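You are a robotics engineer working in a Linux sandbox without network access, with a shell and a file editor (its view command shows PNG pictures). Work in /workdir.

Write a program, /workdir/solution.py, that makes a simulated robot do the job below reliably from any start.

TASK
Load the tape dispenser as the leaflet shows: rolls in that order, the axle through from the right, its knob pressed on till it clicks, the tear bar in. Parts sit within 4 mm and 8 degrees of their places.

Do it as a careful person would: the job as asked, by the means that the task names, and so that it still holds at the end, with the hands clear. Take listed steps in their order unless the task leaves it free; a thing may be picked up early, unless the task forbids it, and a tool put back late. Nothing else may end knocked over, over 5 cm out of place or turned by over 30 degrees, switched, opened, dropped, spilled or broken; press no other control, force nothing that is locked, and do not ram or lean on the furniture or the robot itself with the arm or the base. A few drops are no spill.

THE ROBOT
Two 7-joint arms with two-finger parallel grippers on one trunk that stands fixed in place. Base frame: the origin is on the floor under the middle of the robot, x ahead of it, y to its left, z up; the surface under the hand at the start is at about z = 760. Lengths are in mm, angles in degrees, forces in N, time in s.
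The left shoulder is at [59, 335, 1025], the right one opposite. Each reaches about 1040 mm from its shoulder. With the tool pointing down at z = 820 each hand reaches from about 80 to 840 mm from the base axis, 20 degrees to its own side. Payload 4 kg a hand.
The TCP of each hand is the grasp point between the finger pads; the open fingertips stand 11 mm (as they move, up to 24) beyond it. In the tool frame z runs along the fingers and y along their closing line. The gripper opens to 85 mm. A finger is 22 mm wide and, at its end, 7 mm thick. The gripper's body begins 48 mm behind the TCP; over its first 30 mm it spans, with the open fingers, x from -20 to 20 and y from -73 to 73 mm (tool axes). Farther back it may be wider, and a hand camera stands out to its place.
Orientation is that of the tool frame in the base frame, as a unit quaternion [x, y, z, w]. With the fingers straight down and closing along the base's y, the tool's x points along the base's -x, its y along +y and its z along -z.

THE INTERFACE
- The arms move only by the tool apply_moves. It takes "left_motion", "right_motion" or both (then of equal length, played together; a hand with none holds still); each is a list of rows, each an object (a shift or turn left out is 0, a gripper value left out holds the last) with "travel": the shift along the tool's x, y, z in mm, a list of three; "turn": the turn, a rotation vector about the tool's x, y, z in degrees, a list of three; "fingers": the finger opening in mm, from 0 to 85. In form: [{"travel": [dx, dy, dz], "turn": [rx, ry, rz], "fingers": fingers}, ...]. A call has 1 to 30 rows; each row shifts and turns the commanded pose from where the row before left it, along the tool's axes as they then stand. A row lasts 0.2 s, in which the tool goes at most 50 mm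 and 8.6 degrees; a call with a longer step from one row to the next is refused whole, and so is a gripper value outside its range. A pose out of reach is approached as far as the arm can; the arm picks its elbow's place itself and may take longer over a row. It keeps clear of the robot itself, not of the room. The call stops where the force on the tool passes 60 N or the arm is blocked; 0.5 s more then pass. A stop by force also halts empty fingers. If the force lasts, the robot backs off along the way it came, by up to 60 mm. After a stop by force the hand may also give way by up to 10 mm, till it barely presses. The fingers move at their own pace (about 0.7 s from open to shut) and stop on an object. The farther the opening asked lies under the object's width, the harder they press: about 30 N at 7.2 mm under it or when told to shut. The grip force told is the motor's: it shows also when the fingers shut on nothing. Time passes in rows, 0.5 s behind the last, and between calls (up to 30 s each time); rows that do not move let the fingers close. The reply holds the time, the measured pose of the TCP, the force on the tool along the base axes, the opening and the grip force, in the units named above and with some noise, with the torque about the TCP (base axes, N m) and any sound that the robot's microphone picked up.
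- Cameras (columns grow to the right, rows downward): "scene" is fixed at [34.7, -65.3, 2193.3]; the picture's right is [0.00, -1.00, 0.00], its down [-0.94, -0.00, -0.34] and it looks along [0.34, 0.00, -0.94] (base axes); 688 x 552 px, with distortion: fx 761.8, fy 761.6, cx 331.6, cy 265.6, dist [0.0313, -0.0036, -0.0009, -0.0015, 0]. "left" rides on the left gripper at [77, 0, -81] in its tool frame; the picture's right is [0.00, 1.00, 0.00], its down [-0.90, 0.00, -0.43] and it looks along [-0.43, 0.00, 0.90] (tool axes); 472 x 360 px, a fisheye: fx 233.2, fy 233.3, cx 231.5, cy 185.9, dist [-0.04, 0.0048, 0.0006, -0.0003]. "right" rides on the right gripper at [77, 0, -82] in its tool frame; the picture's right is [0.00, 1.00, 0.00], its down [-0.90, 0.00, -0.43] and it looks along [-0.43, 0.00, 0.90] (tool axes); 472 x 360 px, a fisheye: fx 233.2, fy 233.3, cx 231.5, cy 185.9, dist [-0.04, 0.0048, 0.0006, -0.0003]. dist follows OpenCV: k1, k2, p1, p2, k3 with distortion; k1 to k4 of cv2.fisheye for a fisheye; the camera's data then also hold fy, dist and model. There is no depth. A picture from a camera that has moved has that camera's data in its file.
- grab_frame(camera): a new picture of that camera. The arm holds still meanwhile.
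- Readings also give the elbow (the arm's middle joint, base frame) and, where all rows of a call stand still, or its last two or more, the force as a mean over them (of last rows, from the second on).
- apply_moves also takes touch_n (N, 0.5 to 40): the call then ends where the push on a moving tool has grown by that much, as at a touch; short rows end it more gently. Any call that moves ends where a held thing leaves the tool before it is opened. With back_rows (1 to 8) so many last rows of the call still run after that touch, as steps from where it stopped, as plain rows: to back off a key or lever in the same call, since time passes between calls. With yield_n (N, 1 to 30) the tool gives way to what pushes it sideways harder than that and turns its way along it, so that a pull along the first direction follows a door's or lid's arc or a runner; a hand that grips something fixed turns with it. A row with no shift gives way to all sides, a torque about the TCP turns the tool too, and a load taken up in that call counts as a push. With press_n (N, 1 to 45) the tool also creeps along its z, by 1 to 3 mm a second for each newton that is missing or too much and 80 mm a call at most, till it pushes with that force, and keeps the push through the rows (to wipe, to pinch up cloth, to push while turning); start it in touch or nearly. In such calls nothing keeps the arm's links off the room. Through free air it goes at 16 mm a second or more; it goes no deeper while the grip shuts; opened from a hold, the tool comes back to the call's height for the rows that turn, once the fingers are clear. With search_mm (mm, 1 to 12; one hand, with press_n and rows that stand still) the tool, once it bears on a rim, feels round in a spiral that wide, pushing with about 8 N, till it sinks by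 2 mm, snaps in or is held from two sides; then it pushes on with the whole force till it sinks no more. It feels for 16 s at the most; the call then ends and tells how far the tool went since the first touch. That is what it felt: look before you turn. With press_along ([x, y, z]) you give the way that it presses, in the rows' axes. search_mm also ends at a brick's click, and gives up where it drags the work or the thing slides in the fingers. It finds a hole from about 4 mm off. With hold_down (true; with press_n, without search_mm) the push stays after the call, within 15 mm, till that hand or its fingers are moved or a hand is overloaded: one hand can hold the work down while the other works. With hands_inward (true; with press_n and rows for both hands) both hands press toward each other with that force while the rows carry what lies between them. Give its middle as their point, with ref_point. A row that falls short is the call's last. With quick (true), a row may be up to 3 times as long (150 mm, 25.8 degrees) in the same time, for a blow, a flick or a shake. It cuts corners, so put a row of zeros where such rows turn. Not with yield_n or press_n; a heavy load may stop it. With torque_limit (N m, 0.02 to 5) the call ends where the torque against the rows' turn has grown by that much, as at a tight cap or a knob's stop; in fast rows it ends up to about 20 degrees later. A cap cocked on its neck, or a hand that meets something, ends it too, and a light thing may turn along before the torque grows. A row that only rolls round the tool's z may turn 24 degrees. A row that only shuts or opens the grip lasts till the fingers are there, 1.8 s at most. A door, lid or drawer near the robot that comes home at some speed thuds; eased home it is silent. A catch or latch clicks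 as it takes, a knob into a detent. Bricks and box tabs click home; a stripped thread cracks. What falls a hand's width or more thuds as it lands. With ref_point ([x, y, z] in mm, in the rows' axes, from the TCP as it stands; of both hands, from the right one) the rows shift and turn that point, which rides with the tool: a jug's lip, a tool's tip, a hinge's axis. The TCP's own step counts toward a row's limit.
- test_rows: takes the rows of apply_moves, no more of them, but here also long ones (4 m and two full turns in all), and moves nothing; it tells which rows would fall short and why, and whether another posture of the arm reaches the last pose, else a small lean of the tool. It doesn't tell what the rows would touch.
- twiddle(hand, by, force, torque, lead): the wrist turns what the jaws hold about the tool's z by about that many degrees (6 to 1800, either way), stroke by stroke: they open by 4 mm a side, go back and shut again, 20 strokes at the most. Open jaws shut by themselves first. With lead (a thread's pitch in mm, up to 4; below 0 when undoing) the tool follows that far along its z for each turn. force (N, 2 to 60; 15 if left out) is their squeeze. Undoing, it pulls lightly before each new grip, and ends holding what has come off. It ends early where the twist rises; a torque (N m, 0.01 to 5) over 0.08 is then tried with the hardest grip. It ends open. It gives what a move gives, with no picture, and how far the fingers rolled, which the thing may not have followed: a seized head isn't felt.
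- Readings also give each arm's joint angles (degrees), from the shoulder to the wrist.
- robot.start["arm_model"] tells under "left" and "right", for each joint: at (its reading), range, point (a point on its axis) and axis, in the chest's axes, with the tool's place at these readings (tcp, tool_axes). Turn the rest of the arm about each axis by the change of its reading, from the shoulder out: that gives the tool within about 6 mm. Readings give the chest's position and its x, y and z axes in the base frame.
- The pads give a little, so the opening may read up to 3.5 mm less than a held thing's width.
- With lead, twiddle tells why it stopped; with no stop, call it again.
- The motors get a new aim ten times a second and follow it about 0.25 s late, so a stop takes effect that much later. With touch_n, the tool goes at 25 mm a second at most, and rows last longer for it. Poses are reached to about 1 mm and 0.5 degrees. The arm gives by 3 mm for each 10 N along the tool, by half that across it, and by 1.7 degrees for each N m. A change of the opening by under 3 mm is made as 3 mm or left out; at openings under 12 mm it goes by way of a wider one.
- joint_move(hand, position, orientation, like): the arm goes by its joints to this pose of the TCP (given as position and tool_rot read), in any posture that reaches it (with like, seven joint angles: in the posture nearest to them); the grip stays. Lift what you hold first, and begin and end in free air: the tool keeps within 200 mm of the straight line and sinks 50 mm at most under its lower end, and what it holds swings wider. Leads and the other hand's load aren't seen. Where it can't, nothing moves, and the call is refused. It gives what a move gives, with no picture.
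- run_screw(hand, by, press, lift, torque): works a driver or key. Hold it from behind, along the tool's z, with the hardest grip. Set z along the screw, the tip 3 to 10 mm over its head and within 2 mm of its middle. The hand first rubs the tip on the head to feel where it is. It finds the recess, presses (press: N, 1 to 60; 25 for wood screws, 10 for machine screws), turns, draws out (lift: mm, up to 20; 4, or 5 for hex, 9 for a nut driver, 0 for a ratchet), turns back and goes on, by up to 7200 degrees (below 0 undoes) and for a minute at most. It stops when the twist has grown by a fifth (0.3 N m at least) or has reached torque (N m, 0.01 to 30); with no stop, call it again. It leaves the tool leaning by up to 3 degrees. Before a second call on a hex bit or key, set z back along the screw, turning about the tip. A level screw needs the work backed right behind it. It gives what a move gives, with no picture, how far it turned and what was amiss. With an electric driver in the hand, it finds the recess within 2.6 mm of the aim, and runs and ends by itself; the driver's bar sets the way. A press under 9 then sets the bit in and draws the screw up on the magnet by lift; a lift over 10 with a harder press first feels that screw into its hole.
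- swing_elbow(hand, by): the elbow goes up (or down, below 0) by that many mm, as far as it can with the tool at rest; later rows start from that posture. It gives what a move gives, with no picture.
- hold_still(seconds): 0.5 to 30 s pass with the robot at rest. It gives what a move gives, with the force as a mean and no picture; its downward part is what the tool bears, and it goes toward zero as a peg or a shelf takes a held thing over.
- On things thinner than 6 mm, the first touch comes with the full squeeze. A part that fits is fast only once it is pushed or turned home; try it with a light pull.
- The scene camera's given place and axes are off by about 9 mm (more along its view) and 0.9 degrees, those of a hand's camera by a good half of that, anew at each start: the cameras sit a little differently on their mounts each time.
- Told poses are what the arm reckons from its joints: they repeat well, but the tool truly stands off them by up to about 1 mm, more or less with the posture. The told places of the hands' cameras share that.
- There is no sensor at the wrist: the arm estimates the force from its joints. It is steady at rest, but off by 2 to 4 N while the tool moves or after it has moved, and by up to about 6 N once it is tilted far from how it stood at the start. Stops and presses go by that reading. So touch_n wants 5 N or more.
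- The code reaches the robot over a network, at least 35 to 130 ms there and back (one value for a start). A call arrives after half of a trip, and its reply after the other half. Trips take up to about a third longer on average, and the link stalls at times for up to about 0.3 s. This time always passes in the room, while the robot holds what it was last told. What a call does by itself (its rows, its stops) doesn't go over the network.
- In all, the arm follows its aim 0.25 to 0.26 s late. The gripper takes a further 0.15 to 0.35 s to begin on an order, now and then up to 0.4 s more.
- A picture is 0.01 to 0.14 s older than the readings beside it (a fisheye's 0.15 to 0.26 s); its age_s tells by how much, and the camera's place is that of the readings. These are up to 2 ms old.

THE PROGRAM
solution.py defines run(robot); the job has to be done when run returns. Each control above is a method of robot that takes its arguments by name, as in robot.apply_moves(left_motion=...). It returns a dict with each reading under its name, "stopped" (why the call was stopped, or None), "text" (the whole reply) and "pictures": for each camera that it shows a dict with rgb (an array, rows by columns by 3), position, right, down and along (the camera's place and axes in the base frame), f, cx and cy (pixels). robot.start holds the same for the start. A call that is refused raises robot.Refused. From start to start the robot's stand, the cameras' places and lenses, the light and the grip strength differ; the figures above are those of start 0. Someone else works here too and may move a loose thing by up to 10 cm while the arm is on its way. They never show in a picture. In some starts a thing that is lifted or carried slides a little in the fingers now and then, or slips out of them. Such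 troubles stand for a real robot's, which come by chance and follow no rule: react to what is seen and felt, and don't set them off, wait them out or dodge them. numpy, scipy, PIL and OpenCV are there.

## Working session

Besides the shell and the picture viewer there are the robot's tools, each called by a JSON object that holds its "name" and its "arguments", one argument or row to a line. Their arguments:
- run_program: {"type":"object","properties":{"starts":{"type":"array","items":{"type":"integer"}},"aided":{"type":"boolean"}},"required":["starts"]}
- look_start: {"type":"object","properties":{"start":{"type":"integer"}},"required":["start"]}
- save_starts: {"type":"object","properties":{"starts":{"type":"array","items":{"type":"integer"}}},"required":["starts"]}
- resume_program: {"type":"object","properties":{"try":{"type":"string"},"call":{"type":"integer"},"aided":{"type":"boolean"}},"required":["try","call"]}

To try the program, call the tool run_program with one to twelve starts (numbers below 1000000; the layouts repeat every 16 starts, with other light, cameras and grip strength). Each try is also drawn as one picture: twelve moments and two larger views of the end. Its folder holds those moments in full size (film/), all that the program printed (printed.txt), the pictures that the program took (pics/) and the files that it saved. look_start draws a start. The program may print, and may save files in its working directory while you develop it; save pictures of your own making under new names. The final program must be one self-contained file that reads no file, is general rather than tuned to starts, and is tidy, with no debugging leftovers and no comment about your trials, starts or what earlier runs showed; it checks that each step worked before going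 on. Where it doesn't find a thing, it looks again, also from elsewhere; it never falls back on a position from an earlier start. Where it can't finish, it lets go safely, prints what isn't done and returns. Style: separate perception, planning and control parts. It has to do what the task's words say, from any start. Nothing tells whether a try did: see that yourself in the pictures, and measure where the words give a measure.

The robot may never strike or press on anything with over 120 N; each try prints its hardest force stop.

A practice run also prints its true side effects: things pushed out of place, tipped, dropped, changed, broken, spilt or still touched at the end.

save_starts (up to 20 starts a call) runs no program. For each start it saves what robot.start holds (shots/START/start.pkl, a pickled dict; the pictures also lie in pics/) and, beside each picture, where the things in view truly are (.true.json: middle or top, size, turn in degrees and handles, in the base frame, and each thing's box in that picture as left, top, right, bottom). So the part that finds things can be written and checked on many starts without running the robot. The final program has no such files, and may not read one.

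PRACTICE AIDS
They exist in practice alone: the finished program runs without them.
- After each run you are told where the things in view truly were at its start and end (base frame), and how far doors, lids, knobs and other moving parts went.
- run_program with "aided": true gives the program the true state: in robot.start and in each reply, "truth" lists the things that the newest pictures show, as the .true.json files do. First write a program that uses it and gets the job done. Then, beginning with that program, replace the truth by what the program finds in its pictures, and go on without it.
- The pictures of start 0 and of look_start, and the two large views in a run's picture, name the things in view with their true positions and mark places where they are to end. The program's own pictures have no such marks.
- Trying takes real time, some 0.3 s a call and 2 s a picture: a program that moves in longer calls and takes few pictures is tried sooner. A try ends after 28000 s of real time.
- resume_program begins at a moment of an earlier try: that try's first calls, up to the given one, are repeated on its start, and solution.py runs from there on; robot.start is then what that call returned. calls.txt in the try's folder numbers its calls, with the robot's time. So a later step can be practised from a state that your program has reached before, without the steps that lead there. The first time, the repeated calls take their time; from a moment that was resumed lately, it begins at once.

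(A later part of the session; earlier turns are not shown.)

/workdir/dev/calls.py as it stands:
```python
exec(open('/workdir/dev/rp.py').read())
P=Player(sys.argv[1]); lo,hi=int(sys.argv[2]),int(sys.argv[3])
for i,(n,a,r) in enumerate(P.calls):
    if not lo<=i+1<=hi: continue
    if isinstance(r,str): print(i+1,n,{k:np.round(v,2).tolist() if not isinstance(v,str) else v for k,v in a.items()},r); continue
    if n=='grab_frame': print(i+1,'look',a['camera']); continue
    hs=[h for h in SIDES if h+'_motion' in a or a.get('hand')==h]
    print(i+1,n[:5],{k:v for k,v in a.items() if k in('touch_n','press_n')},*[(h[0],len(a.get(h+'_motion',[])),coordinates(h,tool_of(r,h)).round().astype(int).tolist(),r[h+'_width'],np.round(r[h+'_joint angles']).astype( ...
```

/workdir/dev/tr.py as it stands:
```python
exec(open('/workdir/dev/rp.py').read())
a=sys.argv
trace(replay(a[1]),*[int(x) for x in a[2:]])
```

{"name": "run_program", "arguments": {
  "starts": [0,1,3,4,7,10,14,18]
}}

```text
start 0: the program ran to its end; ended at 466 s after 237 calls; force stops 0; side effects: none; picture: runs/024_start0/film.png
truly, at the start (base frame, mm): teal tape roll middle [623.0, 144.0, 794.0], turned 0.0 degrees; yellow tape roll middle [513.0, 48.0, 794.0], turned 0.0 degrees; purple tape roll middle [513.0, 96.0, 794.0], turned 0.0 degrees; red tape roll middle [513.0, 192.0, 794.0], turned 0.0 degrees; green tape roll middle [623.0, 96.0, 794.0], turned 0.0 degrees; orange tape roll middle [513.0, 144.0, 794.0], turned 0.0 degrees; blue tape roll middle [623.0, 192.0, 794.0], turned 0.0 degrees; wooden axle middle [513.0, -390.0, 796.0], turned 0.0 degrees; tear bar middle [500.0, -150.0, 783.0], turned -90.0 degrees; red axle knob middle [514.0, -10.0, 785.0],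 turned 180.0 degrees; black tape roll middle [513.0, 240.0, 794.0], turned 0.0 degrees; pink tape roll middle [623.0, 240.0, 794.0], turned 0.0 degrees; tape project board middle [575.0, -130.0, 776.0], turned -90.0 degrees; tape stand middle [607.0, -110.0, 799.0], turned -90.0 degrees; tape dispenser leaflet middle [782.0, 250.0, 893.0], turned -90.0 degrees; green marker middle [775.0, -140.0, 789.0], turned -179.0 degrees
truly, at the end (base frame, mm): teal tape roll middle [619.0, -47.0, 808.0], turned 0.0 degrees; yellow tape roll middle [619.0, -68.0, 808.0], turned 0.0 degrees; purple tape roll middle [619.0, -89.0, 808.0], turned 0.0 degrees; red tape roll middle [620.0, -110.0, 808.0], turned 1.0 degrees; green tape roll middle [621.0, -130.0, 808.0], turned 0.0 degrees; orange tape roll middle [621.0, -152.0, 808.0], turned -179.0 degrees; blue tape roll middle [620.0, -172.0, 808.0], turned -180.0 degrees; wooden axle middle [621.0, -115.0, 807.0], turned 180.0 degrees; tear bar middle [575.0, -110.0, 811.0], turned -90.0 degrees; red axle knob middle [621.0, -2.0, 807.0], turned 180.0 degrees; black tape roll middle [514.0, 240.0, 794.0], turned 0.0 degrees; pink tape roll middle [624.0, 240.0, 794.0], turned 0.0 degrees
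roll 6: DROPPED at row 7
the knob: DROPPED at row 6
the tear bar: DROPPED at row 4
The dispenser is loaded.

start 1: the program ran to its end; ended at 424 s after 212 calls; force stops 0; side effects: none; picture: runs/024_start1/film.png
truly, at the start (base frame, mm): teal tape roll middle [574.0, 194.0, 794.0], turned 0.0 degrees; yellow tape roll middle [463.0, 98.0, 794.0], turned 0.0 degrees; purple tape roll middle [464.0, 146.0, 794.0], turned 0.0 degrees; red tape roll middle [464.0, 242.0, 794.0], turned 0.0 degrees; green tape roll middle [574.0, 146.0, 794.0], turned 0.0 degrees; orange tape roll middle [464.0, 194.0, 794.0], turned 0.0 degrees; blue tape roll middle [574.0, 242.0, 794.0], turned 0.0 degrees; wooden axle middle [463.0, -340.0, 796.0], turned 0.0 degrees; tear bar middle [450.0, -100.0, 783.0], turned -90.0 degrees; red axle knob middle [464.0, 40.0, 785.0], turned 180.0 degrees; black tape roll middle [464.0, 290.0, 794.0], turned 0.0 degrees; pink tape roll middle [574.0, 290.0, 794.0], turned 0.0 degrees; tape dispenser leaflet middle [732.0, 300.0, 893.0], turned -90.0 degrees; tape stand middle [557.0, -60.0, 799.0], turned -90.0 degrees; tape project board middle [525.0, -80.0, 776.0], turned -90.0 degrees; green marker middle [725.0, -90.0, 789.0], turned -179.0 degrees
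truly, at the end (base frame, mm): teal tape roll middle [568.0, 3.0, 808.0], turned 0.0 degrees; yellow tape roll middle [568.0, -19.0, 807.0], turned 0.0 degrees; purple tape roll middle [569.0, -39.0, 808.0], turned 0.0 degrees; red tape roll middle [568.0, -60.0, 807.0], turned 0.0 degrees; green tape roll middle [568.0, -80.0, 807.0], turned 0.0 degrees; wooden axle middle [570.0, -66.0, 807.0], turned 0.0 degrees; tear bar middle [450.0, -100.0, 783.0], turned -90.0 degrees; red axle knob middle [465.0, 73.0, 785.0], turned -2.0 degrees; black tape roll middle [464.0, 290.0, 794.0], turned 0.0 degrees; pink tape roll middle [574.0, 290.0, 794.0], turned 0.0 degrees
the knob: DROPPED at row 5
the knob: the knob is not where it was
the knob: the knob lies the other way round
the knob: there is no room to grip the knob
the knob: the knob lies the other way round
the knob: there is no room to grip the knob
the knob: the knob lies the other way round
the knob: joint_move was refused: it found no way there; nothing moved
the knob: joint_move was refused: it found no way there; nothing moved
the knob: joint_move was refused: it found no way there; nothing moved
letting go: stopped in row 8 (left hand): the held thing left the tool; the commanded pose is now the measured one
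Not done: the knob, the tear bar, the final check, the spare rolls

start 3: the program ran to its end; ended at 396 s after 213 calls; force stops 0; side effects: none; picture: runs/024_start3/film.png
truly, at the start (base frame, mm): teal tape roll middle [623.0, 94.0, 794.0], turned 0.0 degrees; yellow tape roll middle [513.0, -2.0, 794.0], turned 0.0 degrees; purple tape roll middle [513.0, 46.0, 794.0], turned 0.0 degrees; red tape roll middle [514.0, 142.0, 794.0], turned 0.0 degrees; green tape roll middle [623.0, 46.0, 794.0], turned 0.0 degrees; orange tape roll middle [513.0, 94.0, 794.0], turned 0.0 degrees; blue tape roll middle [624.0, 142.0, 794.0], turned 0.0 degrees; wooden axle middle [513.0, -441.0, 796.0], turned 0.0 degrees; tear bar middle [500.0, -200.0, 783.0], turned -90.0 degrees; red axle knob middle [514.0, -60.0, 785.0], turned 180.0 degrees; black tape roll middle [514.0, 190.0, 794.0], turned 0.0 degrees; pink tape roll middle [624.0, 190.0, 794.0], turned 0.0 degrees; tape project board middle [575.0, -180.0, 776.0], turned -90.0 degrees; tape stand middle [607.0, -160.0, 799.0], turned -90.0 degrees; tape dispenser leaflet middle [782.0, 200.0, 893.0], turned -90.0 degrees
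truly, at the end (base frame, mm): teal tape roll middle [619.0, -97.0, 807.0], turned 0.0 degrees; yellow tape roll middle [619.0, -118.0, 808.0], turned 0.0 degrees; purple tape roll middle [622.0, -139.0, 808.0], turned -180.0 degrees; red tape roll middle [619.0, -159.0, 808.0], turned -1.0 degrees; green tape roll middle [619.0, -181.0, 807.0], turned 0.0 degrees; orange tape roll middle [622.0, -202.0, 808.0], turned 180.0 degrees; blue tape roll middle [619.0, -223.0, 808.0], turned 180.0 degrees; wooden axle middle [620.0, -166.0, 807.0], turned 0.0 degrees; tear bar middle [575.0, -159.0, 811.0], turned -90.0 degrees; red axle knob middle [621.0, -52.0, 807.0], turned 0.0 degrees; black tape roll middle [514.0, 190.0, 794.0], turned 0.0 degrees; tape project board middle [575.0, -180.0, 776.0], turned -90.0 degrees
the axle: DROPPED at row 7
the knob: DROPPED at row 3
The dispenser is loaded.

start 4: the program ran to its end; ended at 468 s after 223 calls; force stops 0; side effects: none; picture: runs/024_start4/film.png
truly, at the start (base frame, mm): teal tape roll middle [724.0, 194.0, 794.0], turned 0.0 degrees; yellow tape roll middle [613.0, 98.0, 794.0], turned 0.0 degrees; purple tape roll middle [614.0, 146.0, 794.0], turned 0.0 degrees; red tape roll middle [614.0, 242.0, 794.0], turned 0.0 degrees; green tape roll middle [724.0, 146.0, 794.0], turned 0.0 degrees; orange tape roll middle [614.0, 194.0, 794.0], turned 0.0 degrees; blue tape roll middle [724.0, 242.0, 794.0], turned 0.0 degrees; wooden axle middle [613.0, -341.0, 796.0], turned 0.0 degrees; tear bar middle [600.0, -100.0, 783.0], turned -90.0 degrees; red axle knob middle [614.0, 40.0, 785.0], turned 180.0 degrees; tape project board middle [675.0, -80.0, 776.0], turned -90.0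 degrees; tape stand middle [707.0, -60.0, 799.0], turned -90.0 degrees; black tape roll middle [614.0, 290.0, 794.0], turned 0.0 degrees; pink tape roll middle [724.0, 290.0, 794.0], turned 0.0 degrees; green marker middle [875.0, -90.0, 789.0], turned -179.0 degrees; blue marker middle [893.0, -89.0, 790.0], turned 0.0 degrees
truly, at the end (base frame, mm): teal tape roll middle [721.0, 3.0, 808.0], turned 0.0 degrees; yellow tape roll middle [722.0, -18.0, 808.0], turned 0.0 degrees; purple tape roll middle [721.0, -39.0, 808.0], turned 2.0 degrees; red tape roll middle [718.0, -60.0, 807.0], turned 0.0 degrees; green tape roll middle [720.0, -81.0, 808.0], turned 1.0 degrees; orange tape roll middle [721.0, -102.0, 808.0], turned 0.0 degrees; blue tape roll middle [718.0, -123.0, 807.0], turned 0.0 degrees; wooden axle middle [720.0, -66.0, 807.0], turned 0.0 degrees; tear bar middle [600.0, -100.0, 783.0], turned -90.0 degrees; red axle knob middle [816.0, 57.0, 771.0], turned -63.0 degrees
the axle: DROPPED at row 2
the knob: DROPPED at row 5
the knob: stopped in row 5 (left hand): the held thing left the tool; the commanded pose is now the measured one
the knob: the left arm does not reach
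the knob: there is no room to grip the knob
the knob: the left arm does not reach
the knob: there is no room to grip the knob
the knob: the left arm does not reach
the knob: there is no room to grip the knob
the knob: the left arm does not reach
the knob: there is no room to grip the knob
Not done: the knob, the tear bar, the final check, the spare rolls

start 7: the program ran to its end; ended at 299 s after 170 calls; force stops 0; side effects: none; picture: runs/024_start7/film.png
truly, at the start (base frame, mm): teal tape roll middle [574.0, 194.0, 794.0], turned 0.0 degrees; yellow tape roll middle [463.0, 98.0, 794.0], turned 0.0 degrees; purple tape roll middle [464.0, 146.0, 794.0], turned 0.0 degrees; red tape roll middle [464.0, 242.0, 794.0], turned 0.0 degrees; green tape roll middle [574.0, 146.0, 794.0], turned 0.0 degrees; orange tape roll middle [464.0, 194.0, 794.0], turned 0.0 degrees; blue tape roll middle [574.0, 242.0, 794.0], turned 0.0 degrees; wooden axle middle [463.0, -340.0, 796.0], turned 0.0 degrees; tear bar middle [450.0, -100.0, 783.0], turned -90.0 degrees; red axle knob middle [464.0, 40.0, 785.0], turned 180.0 degrees; black tape roll middle [464.0, 290.0, 794.0], turned 0.0 degrees; tape stand middle [557.0, -60.0, 799.0], turned -90.0 degrees; tape project board middle [525.0, -80.0, 776.0], turned -90.0 degrees; pink tape roll middle [574.0, 290.0, 794.0], turned 0.0 degrees; tape dispenser leaflet middle [732.0, 300.0, 893.0], turned -90.0 degrees; green marker middle [725.0, -90.0, 789.0], turned -179.0 degrees
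truly, at the end (base frame, mm): teal tape roll middle [572.0, 3.0, 808.0], turned 180.0 degrees; yellow tape roll middle [569.0, -18.0, 808.0], turned 0.0 degrees; purple tape roll middle [568.0, -40.0, 808.0], turned 0.0 degrees; red tape roll middle [568.0, -59.0, 808.0], turned 0.0 degrees; green tape roll middle [568.0, -81.0, 808.0], turned 0.0 degrees; orange tape roll middle [568.0, -102.0, 807.0], turned 0.0 degrees; blue tape roll middle [569.0, -123.0, 808.0], turned 0.0 degrees; wooden axle middle [570.0, -66.0, 807.0], turned 180.0 degrees; tear bar middle [524.0, -59.0, 811.0], turned -90.0 degrees; red axle knob middle [570.0, 48.0, 807.0], turned 180.0 degrees; black tape roll middle [464.0, 290.0, 794.0], turned 0.0 degrees; pink tape roll middle [574.0, 290.0, 794.0], turned 0.0 degrees
The dispenser is loaded.

start 10: the program ran to its end; ended at 450 s after 229 calls; force stops 0; side effects: none; picture: runs/024_start10/film.png
truly, at the start (base frame, mm): teal tape roll middle [723.0, 194.0, 794.0], turned 0.0 degrees; yellow tape roll middle [613.0, 98.0, 794.0], turned 0.0 degrees; purple tape roll middle [613.0, 146.0, 794.0], turned 0.0 degrees; red tape roll middle [613.0, 242.0, 794.0], turned 0.0 degrees; green tape roll middle [723.0, 146.0, 794.0], turned 0.0 degrees; orange tape roll middle [613.0, 194.0, 794.0], turned 0.0 degrees; blue tape roll middle [723.0, 242.0, 794.0], turned 0.0 degrees; wooden axle middle [613.0, -340.0, 796.0], turned 0.0 degrees; tear bar middle [600.0, -100.0, 783.0], turned -90.0 degrees; red axle knob middle [614.0, 40.0, 785.0], turned 180.0 degrees; black tape roll middle [613.0, 290.0, 794.0], turned 0.0 degrees; pink tape roll middle [723.0, 290.0, 794.0], turned 0.0 degrees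; tape project board middle [675.0, -80.0, 776.0], turned -90.0 degrees; tape stand middle [707.0, -60.0, 799.0], turned -90.0 degrees; tape dispenser leaflet middle [882.0, 300.0, 893.0], turned -90.0 degrees
truly, at the end (base frame, mm): teal tape roll middle [721.0, 3.0, 808.0], turned 1.0 degrees; yellow tape roll middle [721.0, -19.0, 808.0], turned 1.0 degrees; purple tape roll middle [719.0, -40.0, 808.0], turned -1.0 degrees; red tape roll middle [719.0, -61.0, 808.0], turned -179.0 degrees; green tape roll middle [719.0, -81.0, 808.0], turned -179.0 degrees; orange tape roll middle [722.0, -103.0, 807.0], turned 0.0 degrees; blue tape roll middle [722.0, -124.0, 807.0], turned 0.0 degrees; wooden axle middle [720.0, -67.0, 807.0], turned -180.0 degrees; tear bar middle [674.0, -60.0, 811.0], turned -90.0 degrees; red axle knob middle [719.0, 47.0, 807.0], turned -180.0 degrees; black tape roll middle [614.0, 290.0, 794.0], turned 0.0 degrees
roll 3: DROPPED at row 8
roll 6: stopped in row 6 (right hand): the held thing left the tool; the commanded pose is now the measured one
roll 7: the stand is not where it was
The dispenser is loaded.

start 14: the program ran to its end; ended at 379 s after 205 calls; force stops 0; side effects: none; picture: runs/024_start14/film.png
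truly, at the start (base frame, mm): teal tape roll middle [723.0, 94.0, 794.0], turned 0.0 degrees; yellow tape roll middle [613.0, -2.0, 794.0], turned 0.0 degrees; purple tape roll middle [613.0, 46.0, 794.0], turned 0.0 degrees; red tape roll middle [614.0, 142.0, 794.0], turned 0.0 degrees; green tape roll middle [723.0, 46.0, 794.0], turned 0.0 degrees; orange tape roll middle [613.0, 94.0, 794.0], turned 0.0 degrees; blue tape roll middle [724.0, 142.0, 794.0], turned 0.0 degrees; wooden axle middle [613.0, -441.0, 796.0], turned 0.0 degrees; tear bar middle [600.0, -200.0, 783.0], turned -90.0 degrees; red axle knob middle [614.0, -60.0, 785.0], turned 180.0 degrees; black tape roll middle [614.0, 190.0, 794.0], turned 0.0 degrees; pink tape roll middle [724.0, 190.0, 794.0], turned 0.0 degrees; tape dispenser leaflet middle [882.0, 200.0, 893.0], turned -90.0 degrees; tape project board middle [675.0, -180.0, 776.0], turned -90.0 degrees
truly, at the end (base frame, mm): teal tape roll middle [722.0, -98.0, 808.0], turned 0.0 degrees; yellow tape roll middle [719.0, -119.0, 808.0], turned 0.0 degrees; purple tape roll middle [719.0, -139.0, 808.0], turned -1.0 degrees; red tape roll middle [722.0, -160.0, 807.0], turned 180.0 degrees; green tape roll middle [719.0, -181.0, 808.0], turned 179.0 degrees; orange tape roll middle [722.0, -202.0, 807.0], turned 180.0 degrees; blue tape roll middle [721.0, -222.0, 808.0], turned 179.0 degrees; wooden axle middle [720.0, -167.0, 807.0], turned 180.0 degrees; tear bar middle [674.0, -160.0, 811.0], turned -90.0 degrees; red axle knob middle [721.0, -53.0, 807.0], turned 179.0 degrees; black tape roll middle [614.0, 190.0, 794.0], turned 0.0 degrees
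truly, parts that move: tuck flap of the marker box turns from 0 (shut) to 90 (open) degrees: 94 at the start, 94 to 94 on the way, 94 at the end; lid of the marker box turns from 0 (shut) to 180 (open) degrees: 74 at the start, 74 to 74 on the way, 74 at the end; quilt page of the glue book turns from 0 (shut) to 180 (open) degrees: -0 at the start, -0 to -0 on the way, -0 at the end; second page of the glue book turns from 0 (shut) to 180 (open) degrees: -0 at the start, -0 to -0 on the way, -0 at the end; third page of the glue book turns from 0 (shut) to 180 (open) degrees: -0 at the start, -0 to -0 on the way, -0 at the end
the axle: DROPPED at row 3
the knob: DROPPED at row 1
The dispenser is loaded.

start 18: the program ran to its end; ended at 717 s after 376 calls; force stops 0; side effects: none; picture: runs/024_start18/film.png
truly, at the start (base frame, mm): teal tape roll middle [723.0, 44.0, 794.0], turned 0.0 degrees; yellow tape roll middle [613.0, -52.0, 794.0], turned 0.0 degrees; purple tape roll middle [613.0, -4.0, 794.0], turned 0.0 degrees; red tape roll middle [613.0, 92.0, 794.0], turned 0.0 degrees; green tape roll middle [723.0, -4.0, 794.0], turned 0.0 degrees; orange tape roll middle [613.0, 44.0, 794.0], turned 0.0 degrees; blue tape roll middle [723.0, 92.0, 794.0], turned 0.0 degrees; wooden axle middle [613.0, -491.0, 796.0], turned 0.0 degrees; tear bar middle [600.0, -250.0, 783.0], turned -90.0 degrees; red axle knob middle [614.0, -110.0, 785.0], turned 180.0 degrees; black tape roll middle [614.0, 140.0, 794.0], turned 0.0 degrees; pink tape roll middle [724.0, 140.0, 794.0], turned 0.0 degrees; tape project board middle [675.0, -230.0, 776.0], turned -90.0 degrees; tape stand middle [707.0, -210.0, 799.0], turned -90.0 degrees
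truly, at the end (base frame, mm): teal tape roll middle [720.0, -145.0, 808.0], turned -179.0 degrees; yellow tape roll middle [718.0, -166.0, 807.0], turned 0.0 degrees; purple tape roll middle [718.0, -186.0, 807.0], turned 0.0 degrees; red tape roll middle [721.0, -207.0, 808.0], turned 0.0 degrees; green tape roll middle [721.0, -228.0, 808.0], turned 180.0 degrees; orange tape roll middle [721.0, -249.0, 808.0], turned 3.0 degrees; blue tape roll middle [721.0, -269.0, 808.0], turned 180.0 degrees; wooden axle middle [720.0, -213.0, 807.0], turned -180.0 degrees; tear bar middle [674.0, -207.0, 811.0], turned -90.0 degrees; red axle knob middle [720.0, -100.0, 807.0], turned 180.0 degrees
roll 1: DROPPED at row 2
roll 2: DROPPED at row 7
roll 4: DROPPED at row 7
roll 7: DROPPED at row 3
the check of the rolls: the roll does not go into its slot
the check of the rolls: the roll is not seen in the fingers
the check of the rolls: the roll is not seen in the fingers
the check of the rolls: the roll is not where it was
the check of the rolls: the roll is not where it was
the check of the rolls: the roll is not where it was
the check of the rolls: the roll is not where it was
the check of the rolls: the roll is not where it was
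the check of the rolls: the roll is not where it was
the final check: not seen in place: roll
The dispenser is loaded.
```

```bash
cd /workdir; (timeout 570 python3 dev/tr.py 024_start18 > runs/024_start18/trace.txt & (timeout 280 python3 dev/tr.py 024_start1 > runs/024_start1/trace.txt; timeout 280 python3 dev/tr.py 024_start10 > runs/024_start10/trace.txt); wait); sed -n '/DROPPED/,$p' runs/024_start1/trace.txt | sed 's/<pick<pick<fetch<press_knob//' | cut -c1-300; echo; grep -B2 -A3 "stand is not" runs/024_start10/trace.txt | cut -c1-300
```

```text
39 #133 251s l aim_at | knob 0.82 [-0.4, -0.4, 2.0] | #135 8  l:d[-0.9, -0.1, 0.6] F[1, 0, 1] | "the knob: DROPPED at row 5"
40 #139 264s l view_board<recover | knob 0.75 [570, 125, 779] | knob 0.75 [570, 125, 778]
41 #141 269s l examine<recover | 
42 #143 273s l examine<recover | 
43 #145 276s l examine<recover | knob 0.70 [-1.8, 4.5, 1.4, -4.2, -0.2, 0.6] | knob 0.71 [568, 124, 783]
44 #147 283s l aim_at | knob 0.00 [0.0, -0.0, 0.0, 0.0, -0.0, -0.0] | "the knob: the knob is not where it was"
45 #149 286s l view_board<recover | roll0 0.77 [0.1, 0.7, -0.3, -0.5, 0.0, 0.6] | knob 0.83 [491, 77, 784] | knob 0.86 [491, 77, 784]
46 #151 291s l examine<recover | 
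47 #153 294s l examine<recover | 
48 #155 298s l examine<recover | knob 0.78 [0.2, -0.6, -0.1, 0.6, 0.0, -0.2] | knob 0.78 [491, 77, 783]
49 #157 303s l aim_at | knob 0.75 [-1.0, -2.1, -0.6, 0.9, -0.0, 0.7] | "the knob: the knob lies the other way round" | "the knob: there is no room to grip the knob"
50 #159 310s l view_board<recover | knob 0.91 [491, 77, 784] | knob 0.91 [492, 77, 784]
51 #161 315s l examine<recover | 
52 #163 318s l examine<recover | 
53 #165 322s l examine<recover | knob 0.79 [0.3, -0.3, 0.1, -1.0, -0.0, 0.2] | knob 0.79 [491, 77, 784]
54 #167 327s l aim_at | knob 0.70 [-0.8, -1.9, -0.1, 1.3, -0.0, -0.0] | "the knob: the knob lies the other way round" | "the knob: there is no room to grip the knob"
55 #169 334s l view_board<recover | knob 0.92 [491, 76, 784] | knob 0.91 [492, 76, 784]
56 #171 338s l examine<recover | 
57 #173 342s l examine<recover | 
58 #175 345s l examine<recover | knob 0.77 [-0.2, -0.4, -0.5, 0.9, 0.0, -0.6] | knob 0.77 [491, 77, 783]
59 #177 350s l aim_at | knob 0.72 [-0.9, -1.8, -0.4, 1.8, -0.0, -0.0] | "the knob: the knob lies the other way round"
60 #180 362s r aim_at | knob 0.61 [-2.3, 0.4, -0.2, 2.7, 0.0, -0.6] | #182 8  r:d[-1.0, 1.1, 2.3] F[-1, 3, 1] | #185 6  r:d[-0.5, -0.2, 2.0] F[-2, -4, 4]
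61 #189 385s l aim_at | knob 0.83 [2.1, 4.0, 0.3] | #191 8  l:d[-0.6, 0.2, -0.0] F[0, 0, 2]
62 #194 393s l look_at_held<press_knob | knob 0.71 [0.0]
63 #196 396s r aim_at<hold_head<press_knob | stand 0.78 [-0.1, 0.0, -0.1] | axle 0.71 [-0.0] | #198 8  r:d[-0.0, 0.4, 0.4] F[-1, 0, 0] | "joint_move was refused: it found no way there; nothing moved" | "joint_move was refused: it found no way there; nothing moved" | "joint_move was refused: it found

42 #138 276s l aim_at<pick<pick<fetch<LR | roll4 0.83 [0.7, 0.0, -0.0] | #140 8  l:d[0.3, -0.3, 0.1] F[0, 0, -3]
43 #143 284s l look_at_held<hover<LR | roll4 0.72 [1.8, -0.6, -0.5] | stand 0.48 [-0.6, -1.0, 0.7] | stand 0.48 [-0.7, -1.0, 0.7] | #145 8  l:d[-0.4, -0.1, -0.6] F[0, 1, 1]
44 #147 289s l astray<confirm<LR | stand 0.36 [-2.8, -1.5, 1.8] | stand 0.36 [-3.8, -1.9, 2.6] | "roll 7: the stand is not where it was"
45 #150 298s r view_board<recover | knob 0.78 [0.3, 1.2, 0.2, 0.7, -0.1, 0.9] | tear bar 0.77 [-0.5, -1.2, -1.7, -0.2, -0.0, -0.4] | stand 0.00  | stand 0.48 [704, -61, 771]
46 #152 304s r view_board<recover | knob 0.73 [0.1, 3.6, -1.5, 5.1, -0.0, -0.6] | tear bar 0.78 [-0.3, -1.1, 0.7, 0.1, 0.0, -0.2] | stand 0.00  | stand 0.63 [707, -60, 771]
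47 #154 313s r aim_at<pick<pick<fetch<LR | stand 0.60 [-0.2, -0.0, -0.1] | stand 0.60 [-0.2, -0.0, -0.1] | roll4 0.66 [1.4, -1.0, 3.1] | #156 8  r:d[-0.1, -0.1, -0.9] F[1, 1, 1]
```

```bash
cd /workdir; python3 dev/calls.py 024_start1 192 213 | cut -c1-260; sed -n '/check_rolls/,$p' runs/024_start18/trace.txt | sed 's/pick<pick/pick/;s/<check_rolls//' | cut -c1-330 | head -24; grep -c . runs/024_start18/trace.txt
```

```text
192 apply {} ('l', 1, [465, 48, 804, 0, 0, 0, 269], 27.7, [175, -66, 106, 97, 66, 72, -173]) 
193 apply {} ('l', 9, [570, 89, 871, 0, 0, 0, 270], 27.7, [172, -65, 104, 77, 62, 84, -153]) 
194 look left
195 apply {} ('r', 12, [570, -170, 876, 0, 0, 0, 270], 47.9, [-8, 49, -48, 81, 38, 67, 45]) 
196 look right
197 apply {} ('r', 1, [570, -171, 862, 0, 0, 0, 270], 47.9, [-8, 50, -48, 82, 38, 65, 44]) 
198 apply {'touch_n': 8} ('r', 8, [569, -171, 822, 0, 0, 0, 270], 47.9, [-7, 53, -46, 84, 42, 61, 42]) 
199 apply {} ('r', 1, [569, -171, 822, 0, 0, 0, 270], 27.7, [-7, 53, -46, 84, 42, 61, 42]) 
200 apply {} ('l', 6, [570, 60, 890, 0, 0, 0, 270], 27.7, [175, -68, 96, 72, 68, 92, -157]) 
201 apply {} ('l', 3, [569, 89, 989, 0, 0, 0, 270], 27.7, [173, -60, 92, 66, 62, 100, -151]) 
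202 joint_move {'hand': 'left', 'position': [569.76, 29.34, 960.0], 'orientation': [0.71, 0.71, -0.0, 0.0], 'like': [30.9, 40.0, 0.0, 70.0, 0.0, 70.0, -120.76]} it found no way there; nothing moved
203 apply {} ('r', 4, [569, -171, 878, 0, 0, 0, 270], 43.9, [-8, 49, -48, 81, 38, 67, 44]) 
204 apply {} ('r', 10, [340, -480, 1000, 0, 0, 0, 270], 43.9, [-91, 18, -78, 109, 20, 68, 96]) 
205 apply {} ('l', 7, [465, 77, 848, 0, 0, 0, 269], 27.7, [170, -67, 95, 98, 68, 82, -173]) 
206 apply {} ('l', 4, [465, 107, 988, 0, 0, 0, 269], 27.7, [164, -53, 89, 89, 53, 92, -162]) 
207 joint_move {'hand': 'left', 'position': [465.26, 47.92, 960.0], 'orientation': [0.71, 0.7, -0.0, 0.0], 'like': [35.25, 40.0, 0.0, 70.0, 0.0, 70.0, -124.0]} it found no way there; nothing moved
208 apply {} ('l', 6, [570, 119, 880, 0, 0, 0, 270], 27.7, [167, -66, 99, 80, 64, 86, -154]) 
209 apply {} ('l', 3, [570, 148, 988, 0, 0, 0, 270], 27.7, [165, -58, 94, 71, 58, 97, -147]) 
210 joint_move {'hand': 'left', 'position': [569.9, 89.34, 960.0], 'orientation': [0.71, 0.71, -0.0, 0.0], 'like': [25.68, 40.0, 0.0, 70.0, 0.0, 70.0, -115.54]} it found no way there; nothing moved
211 apply {} ('l', 8, [465, 77, 847, 0, 0, 0, 269], 0.0, [170, -63, 100, 98, 64, 77, -172]) stopped in row 8 (left hand): the held thing left the tool; the commanded pose is now the measured one
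212 apply {} ('l', 12, [341, 480, 1001, 0, 0, 0, 269], 0.0, [97, -59, 62, 112, 50, 101, -129]) 
55 #180 342s r view_stand<astray | stand 0.71 [0.5, -0.3, 0.0] | roll3 0.44 [-0.7, 2.1, -0.0] | roll5 0.64 [-1.6, 0.4, 1.0] | roll2 0.60 [-1.6, 0.2, -0.1] | roll6 0.81 [1.8, 0.5, -0.0] | roll4 0.63 [1.5, 0.8, 0.5] | roll1 0.74 [1.5, 0.6, 2.7] | roll7 0.77 [2.2, 1.2, -0.8]
56 #182 344s r view_stand<astray | stand 0.78 [-0.4, -0.2, 0.1] | roll3 0.38 [-0.5, 2.2, 0.0]
57 #184 348s r aim_at<pick<fetch<LR | stand 0.69 [0.0, 0.9, -0.0] | stand 0.69 [0.0, 0.9, -0.0] | roll3 0.61 [-0.3, -1.9, -1.2] | #186 8  r:d[-0.2, -0.5, -0.5] F[0, 0, 2]
58 #189 354s r look_at_held<hover<LR | roll3 0.78 [3.0, -1.1, -0.7] | stand 0.69 [-0.0, 0.2, -0.0] | stand 0.69 [-0.0, 0.2, -0.0] | #191 8 stopped in row 4 (right hand): the force on the tool changed r:d[0.3, 0.8, 5.6] F[-2, 1, 1] | "the check of the rolls: the roll does not go into its slot"
59 #193 359s r look_at_held<hover<LR | roll3 0.42 [4.5, -2.4, 7.8] | roll3 0.32 [-0.0, -9.3, 6.8, -8.5, -0.9, -4.1] | "the check of the rolls: the roll is not seen in the fingers"
60 #195 360s r look_at_held<hover<LR | roll3 0.41 [4.4, -2.3, 8.0] | roll3 0.34 [-0.0, -7.4, 5.1, -9.0, 0.5, 4.1] | "the check of the rolls: the roll is not seen in the fingers" | #197 6 stopped in row 7 (right hand): the force on the tool changed r:d[0.6, 0.4, 5.3] F[-1, 2, 0]
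61 #200 369s r aim_at<pick<fetch<LR | roll3 0.43 [-1.3, -0.9, 1.7] | "the check of the rolls: the roll is not where it was"
62 #203 377s l view_board<recover<pick<fetch<LR | knob 0.82 [-0.9, 2.1, -1.0, -0.4, 0.0, 0.4] | roll0 0.90 [-0.2, 0.7, -1.4, -0.4, -0.0, -0.3] | roll8 0.64 [1.4, 0.5, -0.6, -4.1, 0.0, -1.2] | roll3 0.58 [724, 36, 792] | roll3 0.60 [723, 34, 793]
63 #205 381s l examine<recover<pick<fetch<LR | 
64 #207 384s l examine<recover<pick<fetch<LR | 
65 #209 387s l examine<recover<pick<fetch<LR | roll3 0.69 [-0.7, -5.5, -2.2, -8.3, 0.0, 8.8] | roll3 0.69 [724, 39, 790]
66 #212 397s r aim_at<pick<fetch<LR | roll3 0.39 [-1.2, -3.5, 1.9] | "the check of the rolls: the roll is not where it was"
67 #215 406s l view_board<recover<pick<fetch<LR | knob 0.82 [-1.4, 2.0, -1.7, -0.2, 0.0, 0.4] | roll0 0.88 [-0.4, 0.6, -1.4, -0.3, -0.0, -0.6] | roll8 0.64 [1.6, 0.7, -1.0, -1.9, 0.0, -1.2] | roll3 0.55 [721, 38, 795] | roll3 0.58 [718, 35, 805]
68 #217 408s l view_board<recover<pick<fetch<LR | roll0 0.95 [-0.4, 0.3, -1.2, -0.9, -0.0, 0.1] | roll8 0.62 [1.3, 0.2, -1.2, -1.1, -0.0, -0.6] | roll3 0.48 [724, 38, 795] | roll3 0.51 [725, 36, 791]
69 #220 418s r view_board<recover<pick<fetch<LR | knob 0.78 [0.2, 0.9, -1.4, 0.9, 0.0, -0.1] | roll0 0.77 [0.5, 0.0, -0.3, -1.0, 0.0, -0.0] | roll3 0.76 [723, 40, 795] | roll3 0.77 [723, 39, 797]
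70 #223 426s l examine<recover<pick<fetch<LR | 
71 #225 430s l examine<recover<pick<fetch<LR | 
72 #227 432s l examine<recover<pick<fetch<LR | roll3 0.67 [1.6, -0.2, -6.1, -4.3, 0.0, -2.8] | roll3 0.68 [724, 39, 791]
73 #230 442s r aim_at<pick<fetch<LR | roll3 0.44 [1.2, 2.1, 0.2] | "the check of the rolls: the roll is not where it was"
74 #233 449s l view_board<recover<pick<fetch<LR | knob 0.81 [-0.8, 1.7, -0.9, -0.6, 0.1, 0.6] | roll0 0.92 [0.0, 0.3, -1.0, -0.3, -0.0, -0.5] | roll8 0.59 [1.1, -0.3, -0.6, -1.4, 0.0, -1.1] | roll3 0.67 [722, 34, 798] | roll3 0.72 [720, 34, 802]
75 #235 454s l examine<recover<pick<fetch<LR | 
76 #237 456s l examine<recover<pick<fetch<LR | 
77 #239 459s l examine<recover<pick<fetch<LR | roll3 0.63 [-4.0, -7.5, -12.5, -7.5, 0.2, 7.8] | roll3 0.63 [725, 39, 788]
78 #242 469s r aim_at<pick<fetch<LR | roll3 0.40 [-2.0, -3.0, 1.4] | "the check of the rolls: the roll is not where it was"
122
```

```bash
cd /workdir; ls; wc -l src/*.py; cat build.sh; cat src/e_planning.py
```

```text
build.sh
dev
pics
runs
shots
solution.py
src
start0
view
   69 src/a_geometry.py
  197 src/b_shapes.py
  232 src/c_perception.py
  519 src/d_finding.py
  244 src/e_planning.py
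  193 src/f_control.py
  529 src/g_job.py
 1983 total
#!/bin/sh
# ./build.sh [dev]
cd /workdir && cat src/[a-z]_*.py > solution.py
[ "$1" = dev ] && cat dev/tail.py >> solution.py
python3 -c "import ast;ast.parse(open('/workdir/solution.py').read())" && wc -l solution.py


# ----------------------------------------------------------------------------------------------
# Planning: grips and tool poses
# ----------------------------------------------------------------------------------------------

SIDES = {'left': 1, 'right': -1}
OTHER = {'left': 'right', 'right': 'left'}
DOWN = turn(180 * Y)
WRIST_TO_TCP, EASY_REACH, FULL_REACH, STRETCH = 309.5, 700.0, 720.0, 35.0
PARKING_AHEAD, PARKING_ASIDE, PARKING_ROOM = 340.0, 480.0, 320.0
CLEAR_HEIGHT = SURFACE + 130
SIGHT = carry(turn(-15 * Y), Z)

# The fingers close along a part's x, or along its z if they come from its flank. The TCP stays depth
# short of the part's origin, and offset along its y. The tool may spin about the part's y, by another
# angle at each end of the way, and lean about its x. The steep leans serve for a part that has fallen
# over, and call for a new grip. Widths: of the part, and the openings to come with, to hold and to let go.
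Grip = namedtuple('Grip', 'hands yaws depth offset spin lean steep width opening squeeze release flank', defaults=[0])
ROLL_GRIP = Grip(('left', 'right'), (90, 270), 16, 0, 24, 15, (30, 45, 60, 75, 90, 105), ROLL_DIAMETER, 60, 38, 54)
AXLE_GRIP = Grip(('right',), (270,), 14, -2, 30, 0, (), HEAD_DIAMETER, 48, 0, 44)
KNOB_GRIP = Grip(('left',), (270,), 18, 2, 40, 0, (25, 45), KNOB_DIAMETER, 44, 0, 44)
BAR_GRIP = Grip(('left', 'right'), (270, 90), 24, 0, 0, 20, (), BAR_THICKNESS, 24, 0, 16)
HEAD_GRIP = AXLE_GRIP._replace(offset=-3.5)
STOP_GRIP = KNOB_GRIP._replace(depth=14, opening=36)

# Where there is no room beside a part, it is taken by its ends, and put back to be gripped anew.
# A tear bar that lies flat is taken by its edges, and handed over.
ROLL_END_GRIP = Grip((), (180, 0), 18, 0, 24, 0, (), ROLL_WIDTH, 29, 8, 25)
KNOB_END_GRIP = Grip((), (180,), 18, 0, 40, 0, (), KNOB_LENGTH, 36, 0, 32)
BAR_EDGE_GRIP = Grip((), (270, 90), 22.3, 0, 0, 0, (), BAR_HEIGHT, 33, 0, 36, flank=90)
GRIPS = {'roll': (ROLL_GRIP, ROLL_END_GRIP), 'axle': (AXLE_GRIP,),
         'knob': (KNOB_GRIP, KNOB_END_GRIP, KNOB_END_GRIP._replace(yaws=(0,))),
         'tear bar': (BAR_GRIP, *(BAR_EDGE_GRIP._replace(offset=offset) for offset in (-55, 55, -78, 78)))}
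Grasp = namedtuple('Grasp', 'hand grip hold approach')
DETOUR, MAX_TILT = 100.0, 50.0
CAMERA_HOUSING = box((55, 100), (-22, 22), (-110, -65), None)


def shoulder(hand):
    return np.array([59.0, 335.0 * SIDES[hand], 1025.0])


def bearing(hand, tool):
    x, y, _ = tool[:3, 3] - shoulder(hand)
    return np.degrees(np.arctan2(y, x))


def parking_place(side):
    return np.array([PARKING_AHEAD, PARKING_ASIDE * side, SURFACE + 240])


def overreach(hand, tool):
    """How far the wrist would be beyond easy reach, there or a little higher, or too near the parked hand."""
    wrist = carry(tool, -WRIST_TO_TCP * Z) - shoulder(hand)
    room = norm((tool[:3, 3] - parking_place(-SIDES[hand]))[:2])
    return max(norm(wrist) - EASY_REACH, norm(wrist + 70 * Z) - EASY_REACH, PARKING_ROOM - room, 0)


def coordinates(hand, tool):
    """A tool pose as position, tilt from straight down, and a yaw within the wrist's range."""
    axis = np.cross(tool[:3, 2], Z)
    tilt = unit(axis) * np.degrees(np.arctan2(norm(axis), -tool[2, 2]))
    yaw = heading(turn(-tilt) @ tool @ DOWN)
    return np.r_[tool[:3, 3], tilt, bearing(hand, tool) + (yaw - bearing(hand, tool)) % 360]


def tool_pose(values):
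    return shift(*values[:3]) @ turn(values[3:6]) @ turn(values[6] * Z) @ DOWN


def straightened(hand, tool):
    """A tool pose with its tilt taken out."""
    return tool_pose(coordinates(hand, tool) * (1, 1, 1, 0, 0, 0, 1))


def straight_way(hand, start, end, step):
    """Tool poses from start to end, each at most a row apart; a long turn begins with quick rolls."""
    start, end = coordinates(hand, start), coordinates(hand, end)
    rows = max(norm(end[:3] - start[:3]) / step, norm(end[3:6] - start[3:6]) / 6, 1)
    way = []
    while abs(end[6] - start[6]) > 5 * rows + 22:
        start[6] += 22 * np.sign(end[6] - start[6])
        way.append(tool_pose(start))
    rows = int(np.ceil(max(rows, (norm(end[3:6] - start[3:6]) + abs(end[6] - start[6])) / 8.2)))
    return way + [tool_pose(start + (end - start) * k / rows) for k in range(1, rows + 1)]


def raised(hand, tool, height):
    """A tool pose lifted to at least that height, and drawn toward the shoulder as far as reach needs."""
    tool = shift(z=max(height - tool[2, 3], 0)) @ tool
    wrist = carry(tool, -WRIST_TO_TCP * Z) - shoulder(hand)
    excess = norm(wrist[:2]) - np.sqrt(max(FULL_REACH ** 2 - wrist[2] ** 2, 0))
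    return shift(*-max(excess, 0) * unit(wrist[:2])) @ tool


def mid_posture(hand, tool):
    """Joint angles, far from their limits, that bring the tool about there."""
    towards, side = bearing(hand, tool), SIDES[hand]
    return [-side * towards, 40, 0, 70, 0, 70, side * (180 + towards - coordinates(hand, tool)[6])]


def parking_pose(hand, yaw):
    return tool_pose(np.r_[parking_place(SIDES[hand]), 0, 0, 0, yaw])


def view_pose(hand, mount, target, distance, yaw, tilt=0):
    """A tool pose that shows the target from so far, tipped ahead by tilt and outward as reach needs."""
    outward = unit(np.cross(target - shoulder(hand), Z))
    poses = [shift(*target) @ turn(more * outward) @ turn(-tilt * Y) @ turn(yaw * Z) @ DOWN
             @ shift(*(-distance * SIGHT - mount.place)) for more in range(0, 55, 3)]
    return min(poses, key=lambda pose: overreach(hand, pose))


def hold_pose(grip, lean):
    """The pose of a part in the tool frame when it is gripped."""
    tool = turn(lean * X) @ turn(grip.yaws[0] * Z) @ DOWN @ shift(z=-grip.depth)
    return inverse(shift(y=grip.offset) @ turn(grip.flank * Y) @ tool)


def spin_for(hand, grip, pose, hold):
    """The least spin that lets a hand hold a part at a pose; and its cost, which grows fast beyond reach."""
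    outward = -1 if pose[:3, 0] @ (pose[:3, 3] - shoulder(hand)) > 0 else 1
    cost, spin = min((spin + 2 * overreach(hand, pose @ turn(outward * spin * Y) @ inverse(hold)), spin)
                     for spin in range(0, grip.spin + 1, 2))
    return turn(outward * spin * Y), cost


def tool_for(hand, grip, pose, hold):
    """The tool pose that has a part at a pose."""
    return pose @ spin_for(hand, grip, pose, hold)[0] @ inverse(hold)


def tilt_of(tool):
    return np.degrees(np.arccos(np.clip(-tool[2, 2], -1, 1)))


def route(hand, part, grip, hold, seats):
    """How a part that is held so gets to its seats: the cost, and 'carry', 'hand over' or 'put back'."""
    def carrying(hand, grip, hold):
        return max(spin_for(hand, grip, seat, hold)[1] for seat in seats)

    lean, usual = np.degrees(np.arcsin(min(abs(hold[2, 1]), 1))), GRIPS[part.name][0]
    if lean > MAX_TILT + 5 or grip.flank:
        return DETOUR + 0.2 * abs(grip.offset) + carrying(OTHER[hand], usual, hold_pose(usual, 0)), 'hand over'
    routes = [(DETOUR + lean + spin_for(hand, grip, part.home, hold)[1], 'put back')]
    if hand in grip.hands and lean < grip.lean + 18:
        routes.append((0.5 * lean + carrying(hand, grip, hold), 'carry'))
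    return min(routes)


def resting_place(hand, part, grip, board, others):
    """Where to put a held part down: at its home or, if that is out of reach, at a free place on the board."""
    lane = [board @ shift(0, y, part.height) for y in range(-350, 351, 25)]
    free = [pose for pose in lane if all(overlap(Thing('part', part.shape, pose), other) < -12 for other in others)]
    places = [part.home, *sorted(free, key=lambda pose: norm(pose[:3, 3] - part.home[:3, 3]))]
    return min(places, key=lambda pose: max(overreach(hand, tool_for(hand, grip, pose, part.local)), STRETCH))


def effort(hand, tool, liked_yaw):
    """The cost of a tool pose: for tilt, reach and the wrist's turn."""
    yaw = coordinates(hand, tool)[6]
    near_stop = abs(yaw - bearing(hand, tool) - 180) > 160
    return tilt_of(tool) + 2 * overreach(hand, tool) + 0.03 * abs(yaw - liked_yaw) + 2 * DETOUR * near_stop


def grasps(part, grip, seats):
    """Ways to take a part with a grip, each with its cost. hold is the part's pose in the tool frame, and
    approach the tool's in the part's frame; they differ by a turn that leaves the part as it is."""
    symmetries = [turn((yaw - grip.yaws[0]) * Z) @ turn(spin * Y)
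                  for yaw in grip.yaws for spin in range(0, 360, 4 if grip.spin else 180)]
    leans = [*range(-grip.lean, grip.lean + 1, 5), *grip.steep, *np.negative(grip.steep)]
    for hand, lean in itertools.product(SIDES, leans):
        hold = hold_pose(grip, lean)
        onward = route(hand, part, grip, hold, seats)[0]
        for approach in symmetries @ inverse(hold):
            tool = part.pose @ approach
            if tilt_of(tool) < MAX_TILT and overreach(hand, tool) < STRETCH:
                yield onward + effort(hand, tool, grip.yaws[0]), Grasp(hand, grip, hold, approach)


def choose_grasp(part, seats, obstacles, favourite, failed):
    """The best grasp that leaves the gripper some room and is unlike those that have failed; or None."""
    grippers = {grip: Thing('gripper', gripper_shape(grip.opening) + [CAMERA_HOUSING]) for grip in GRIPS[part.name]}
    least, choice = (4 + len(failed)) * DETOUR, None
    for cost, grasp in sorted((way for grip in grippers for way in grasps(part, grip, seats)), key=first):
        cost += 12 * (grasp.hand != favourite)
        cost += sum(40 * (other.grip == grasp.grip) + 10 * (other.hand == grasp.hand)
                    + 30 * (abs(other.approach[:3, 1] @ grasp.approach[:3, 1]) > 0.9) for other in failed)
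        if cost < least:
            gripper = grippers[grasp.grip]
            gripper.pose = part.pose @ grasp.approach
            depth = max(overlap(gripper, obstacle) for obstacle in obstacles)
            cost += 20 * max(depth + 2, 0)
            if depth < 3 + len(failed) and cost < least:
                least, choice = cost, grasp
    return choice


def choose_drag(part, obstacles):
    """The level shift that gives a part most room, without driving it into anything on the way."""
    def depth(offset):
        moved = Thing(part.name, part.shape, shift(*offset) @ part.pose)
        return max(overlap(moved, obstacle) for obstacle in obstacles)

    at_first, options = depth(np.zeros(3)), [(np.inf, np.zeros(3))]
    for angle in range(0, 360, 45):
        for offset in np.outer(range(8, 60, 8), carry(turn(angle * Z), X)):
            there = depth(offset)
            if there > at_first + 1:
                break
            options.append((max(there, -25) + 0.1 * norm(offset), offset))
    return min(options, key=first)[1]


def pressing_pose(hand, part, obstacles):
    """The tool pose with the shut fingertips on a part's top that is best clear of the obstacles."""
    points = carry(part.pose, part.shape[0].points)
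    top = points[points[:, 2] > points[:, 2].max() - 3].mean(0)
    tools = [upright(top, yaw) @ DOWN @ shift(z=-fingertip(0)) for yaw in range(90, 271, 30)]
    shape = gripper_shape(0) + [CAMERA_HOUSING]

    def cost(tool):
        depth = max(overlap(Thing('gripper', shape, tool), obstacle) for obstacle in obstacles)
        return effort(hand, tool, 180) + 20 * max(depth + 4, 0)

    return min(tools, key=cost)


def meeting_pose(taker, grip, board):
    """Where a part changes hands: over the board, with each hand coming from its own side.

    The fingers of the two hands cross on a roll, and are side by side on the tear bar.
    """
    side = SIDES[taker]
    yaw = 90 * (side + 1) if grip is ROLL_GRIP else -90
    return shift(board[0, 3], 0, SURFACE + 160) @ turn(-45 * side * X) @ turn(yaw * Z)


def offering_pose(giver, grip, meeting, hold):
    """The tool pose that has a part there, ready to be taken with the grip."""
    spins = (90, -90) if grip is ROLL_GRIP else (0, 180)
    tools = [meeting @ turn(flip * Z) @ turn(spin * Y) @ inverse(hold) for flip in (0, 180) for spin in spins]
    return min(tools, key=lambda tool: effort(giver, tool, 180))
```

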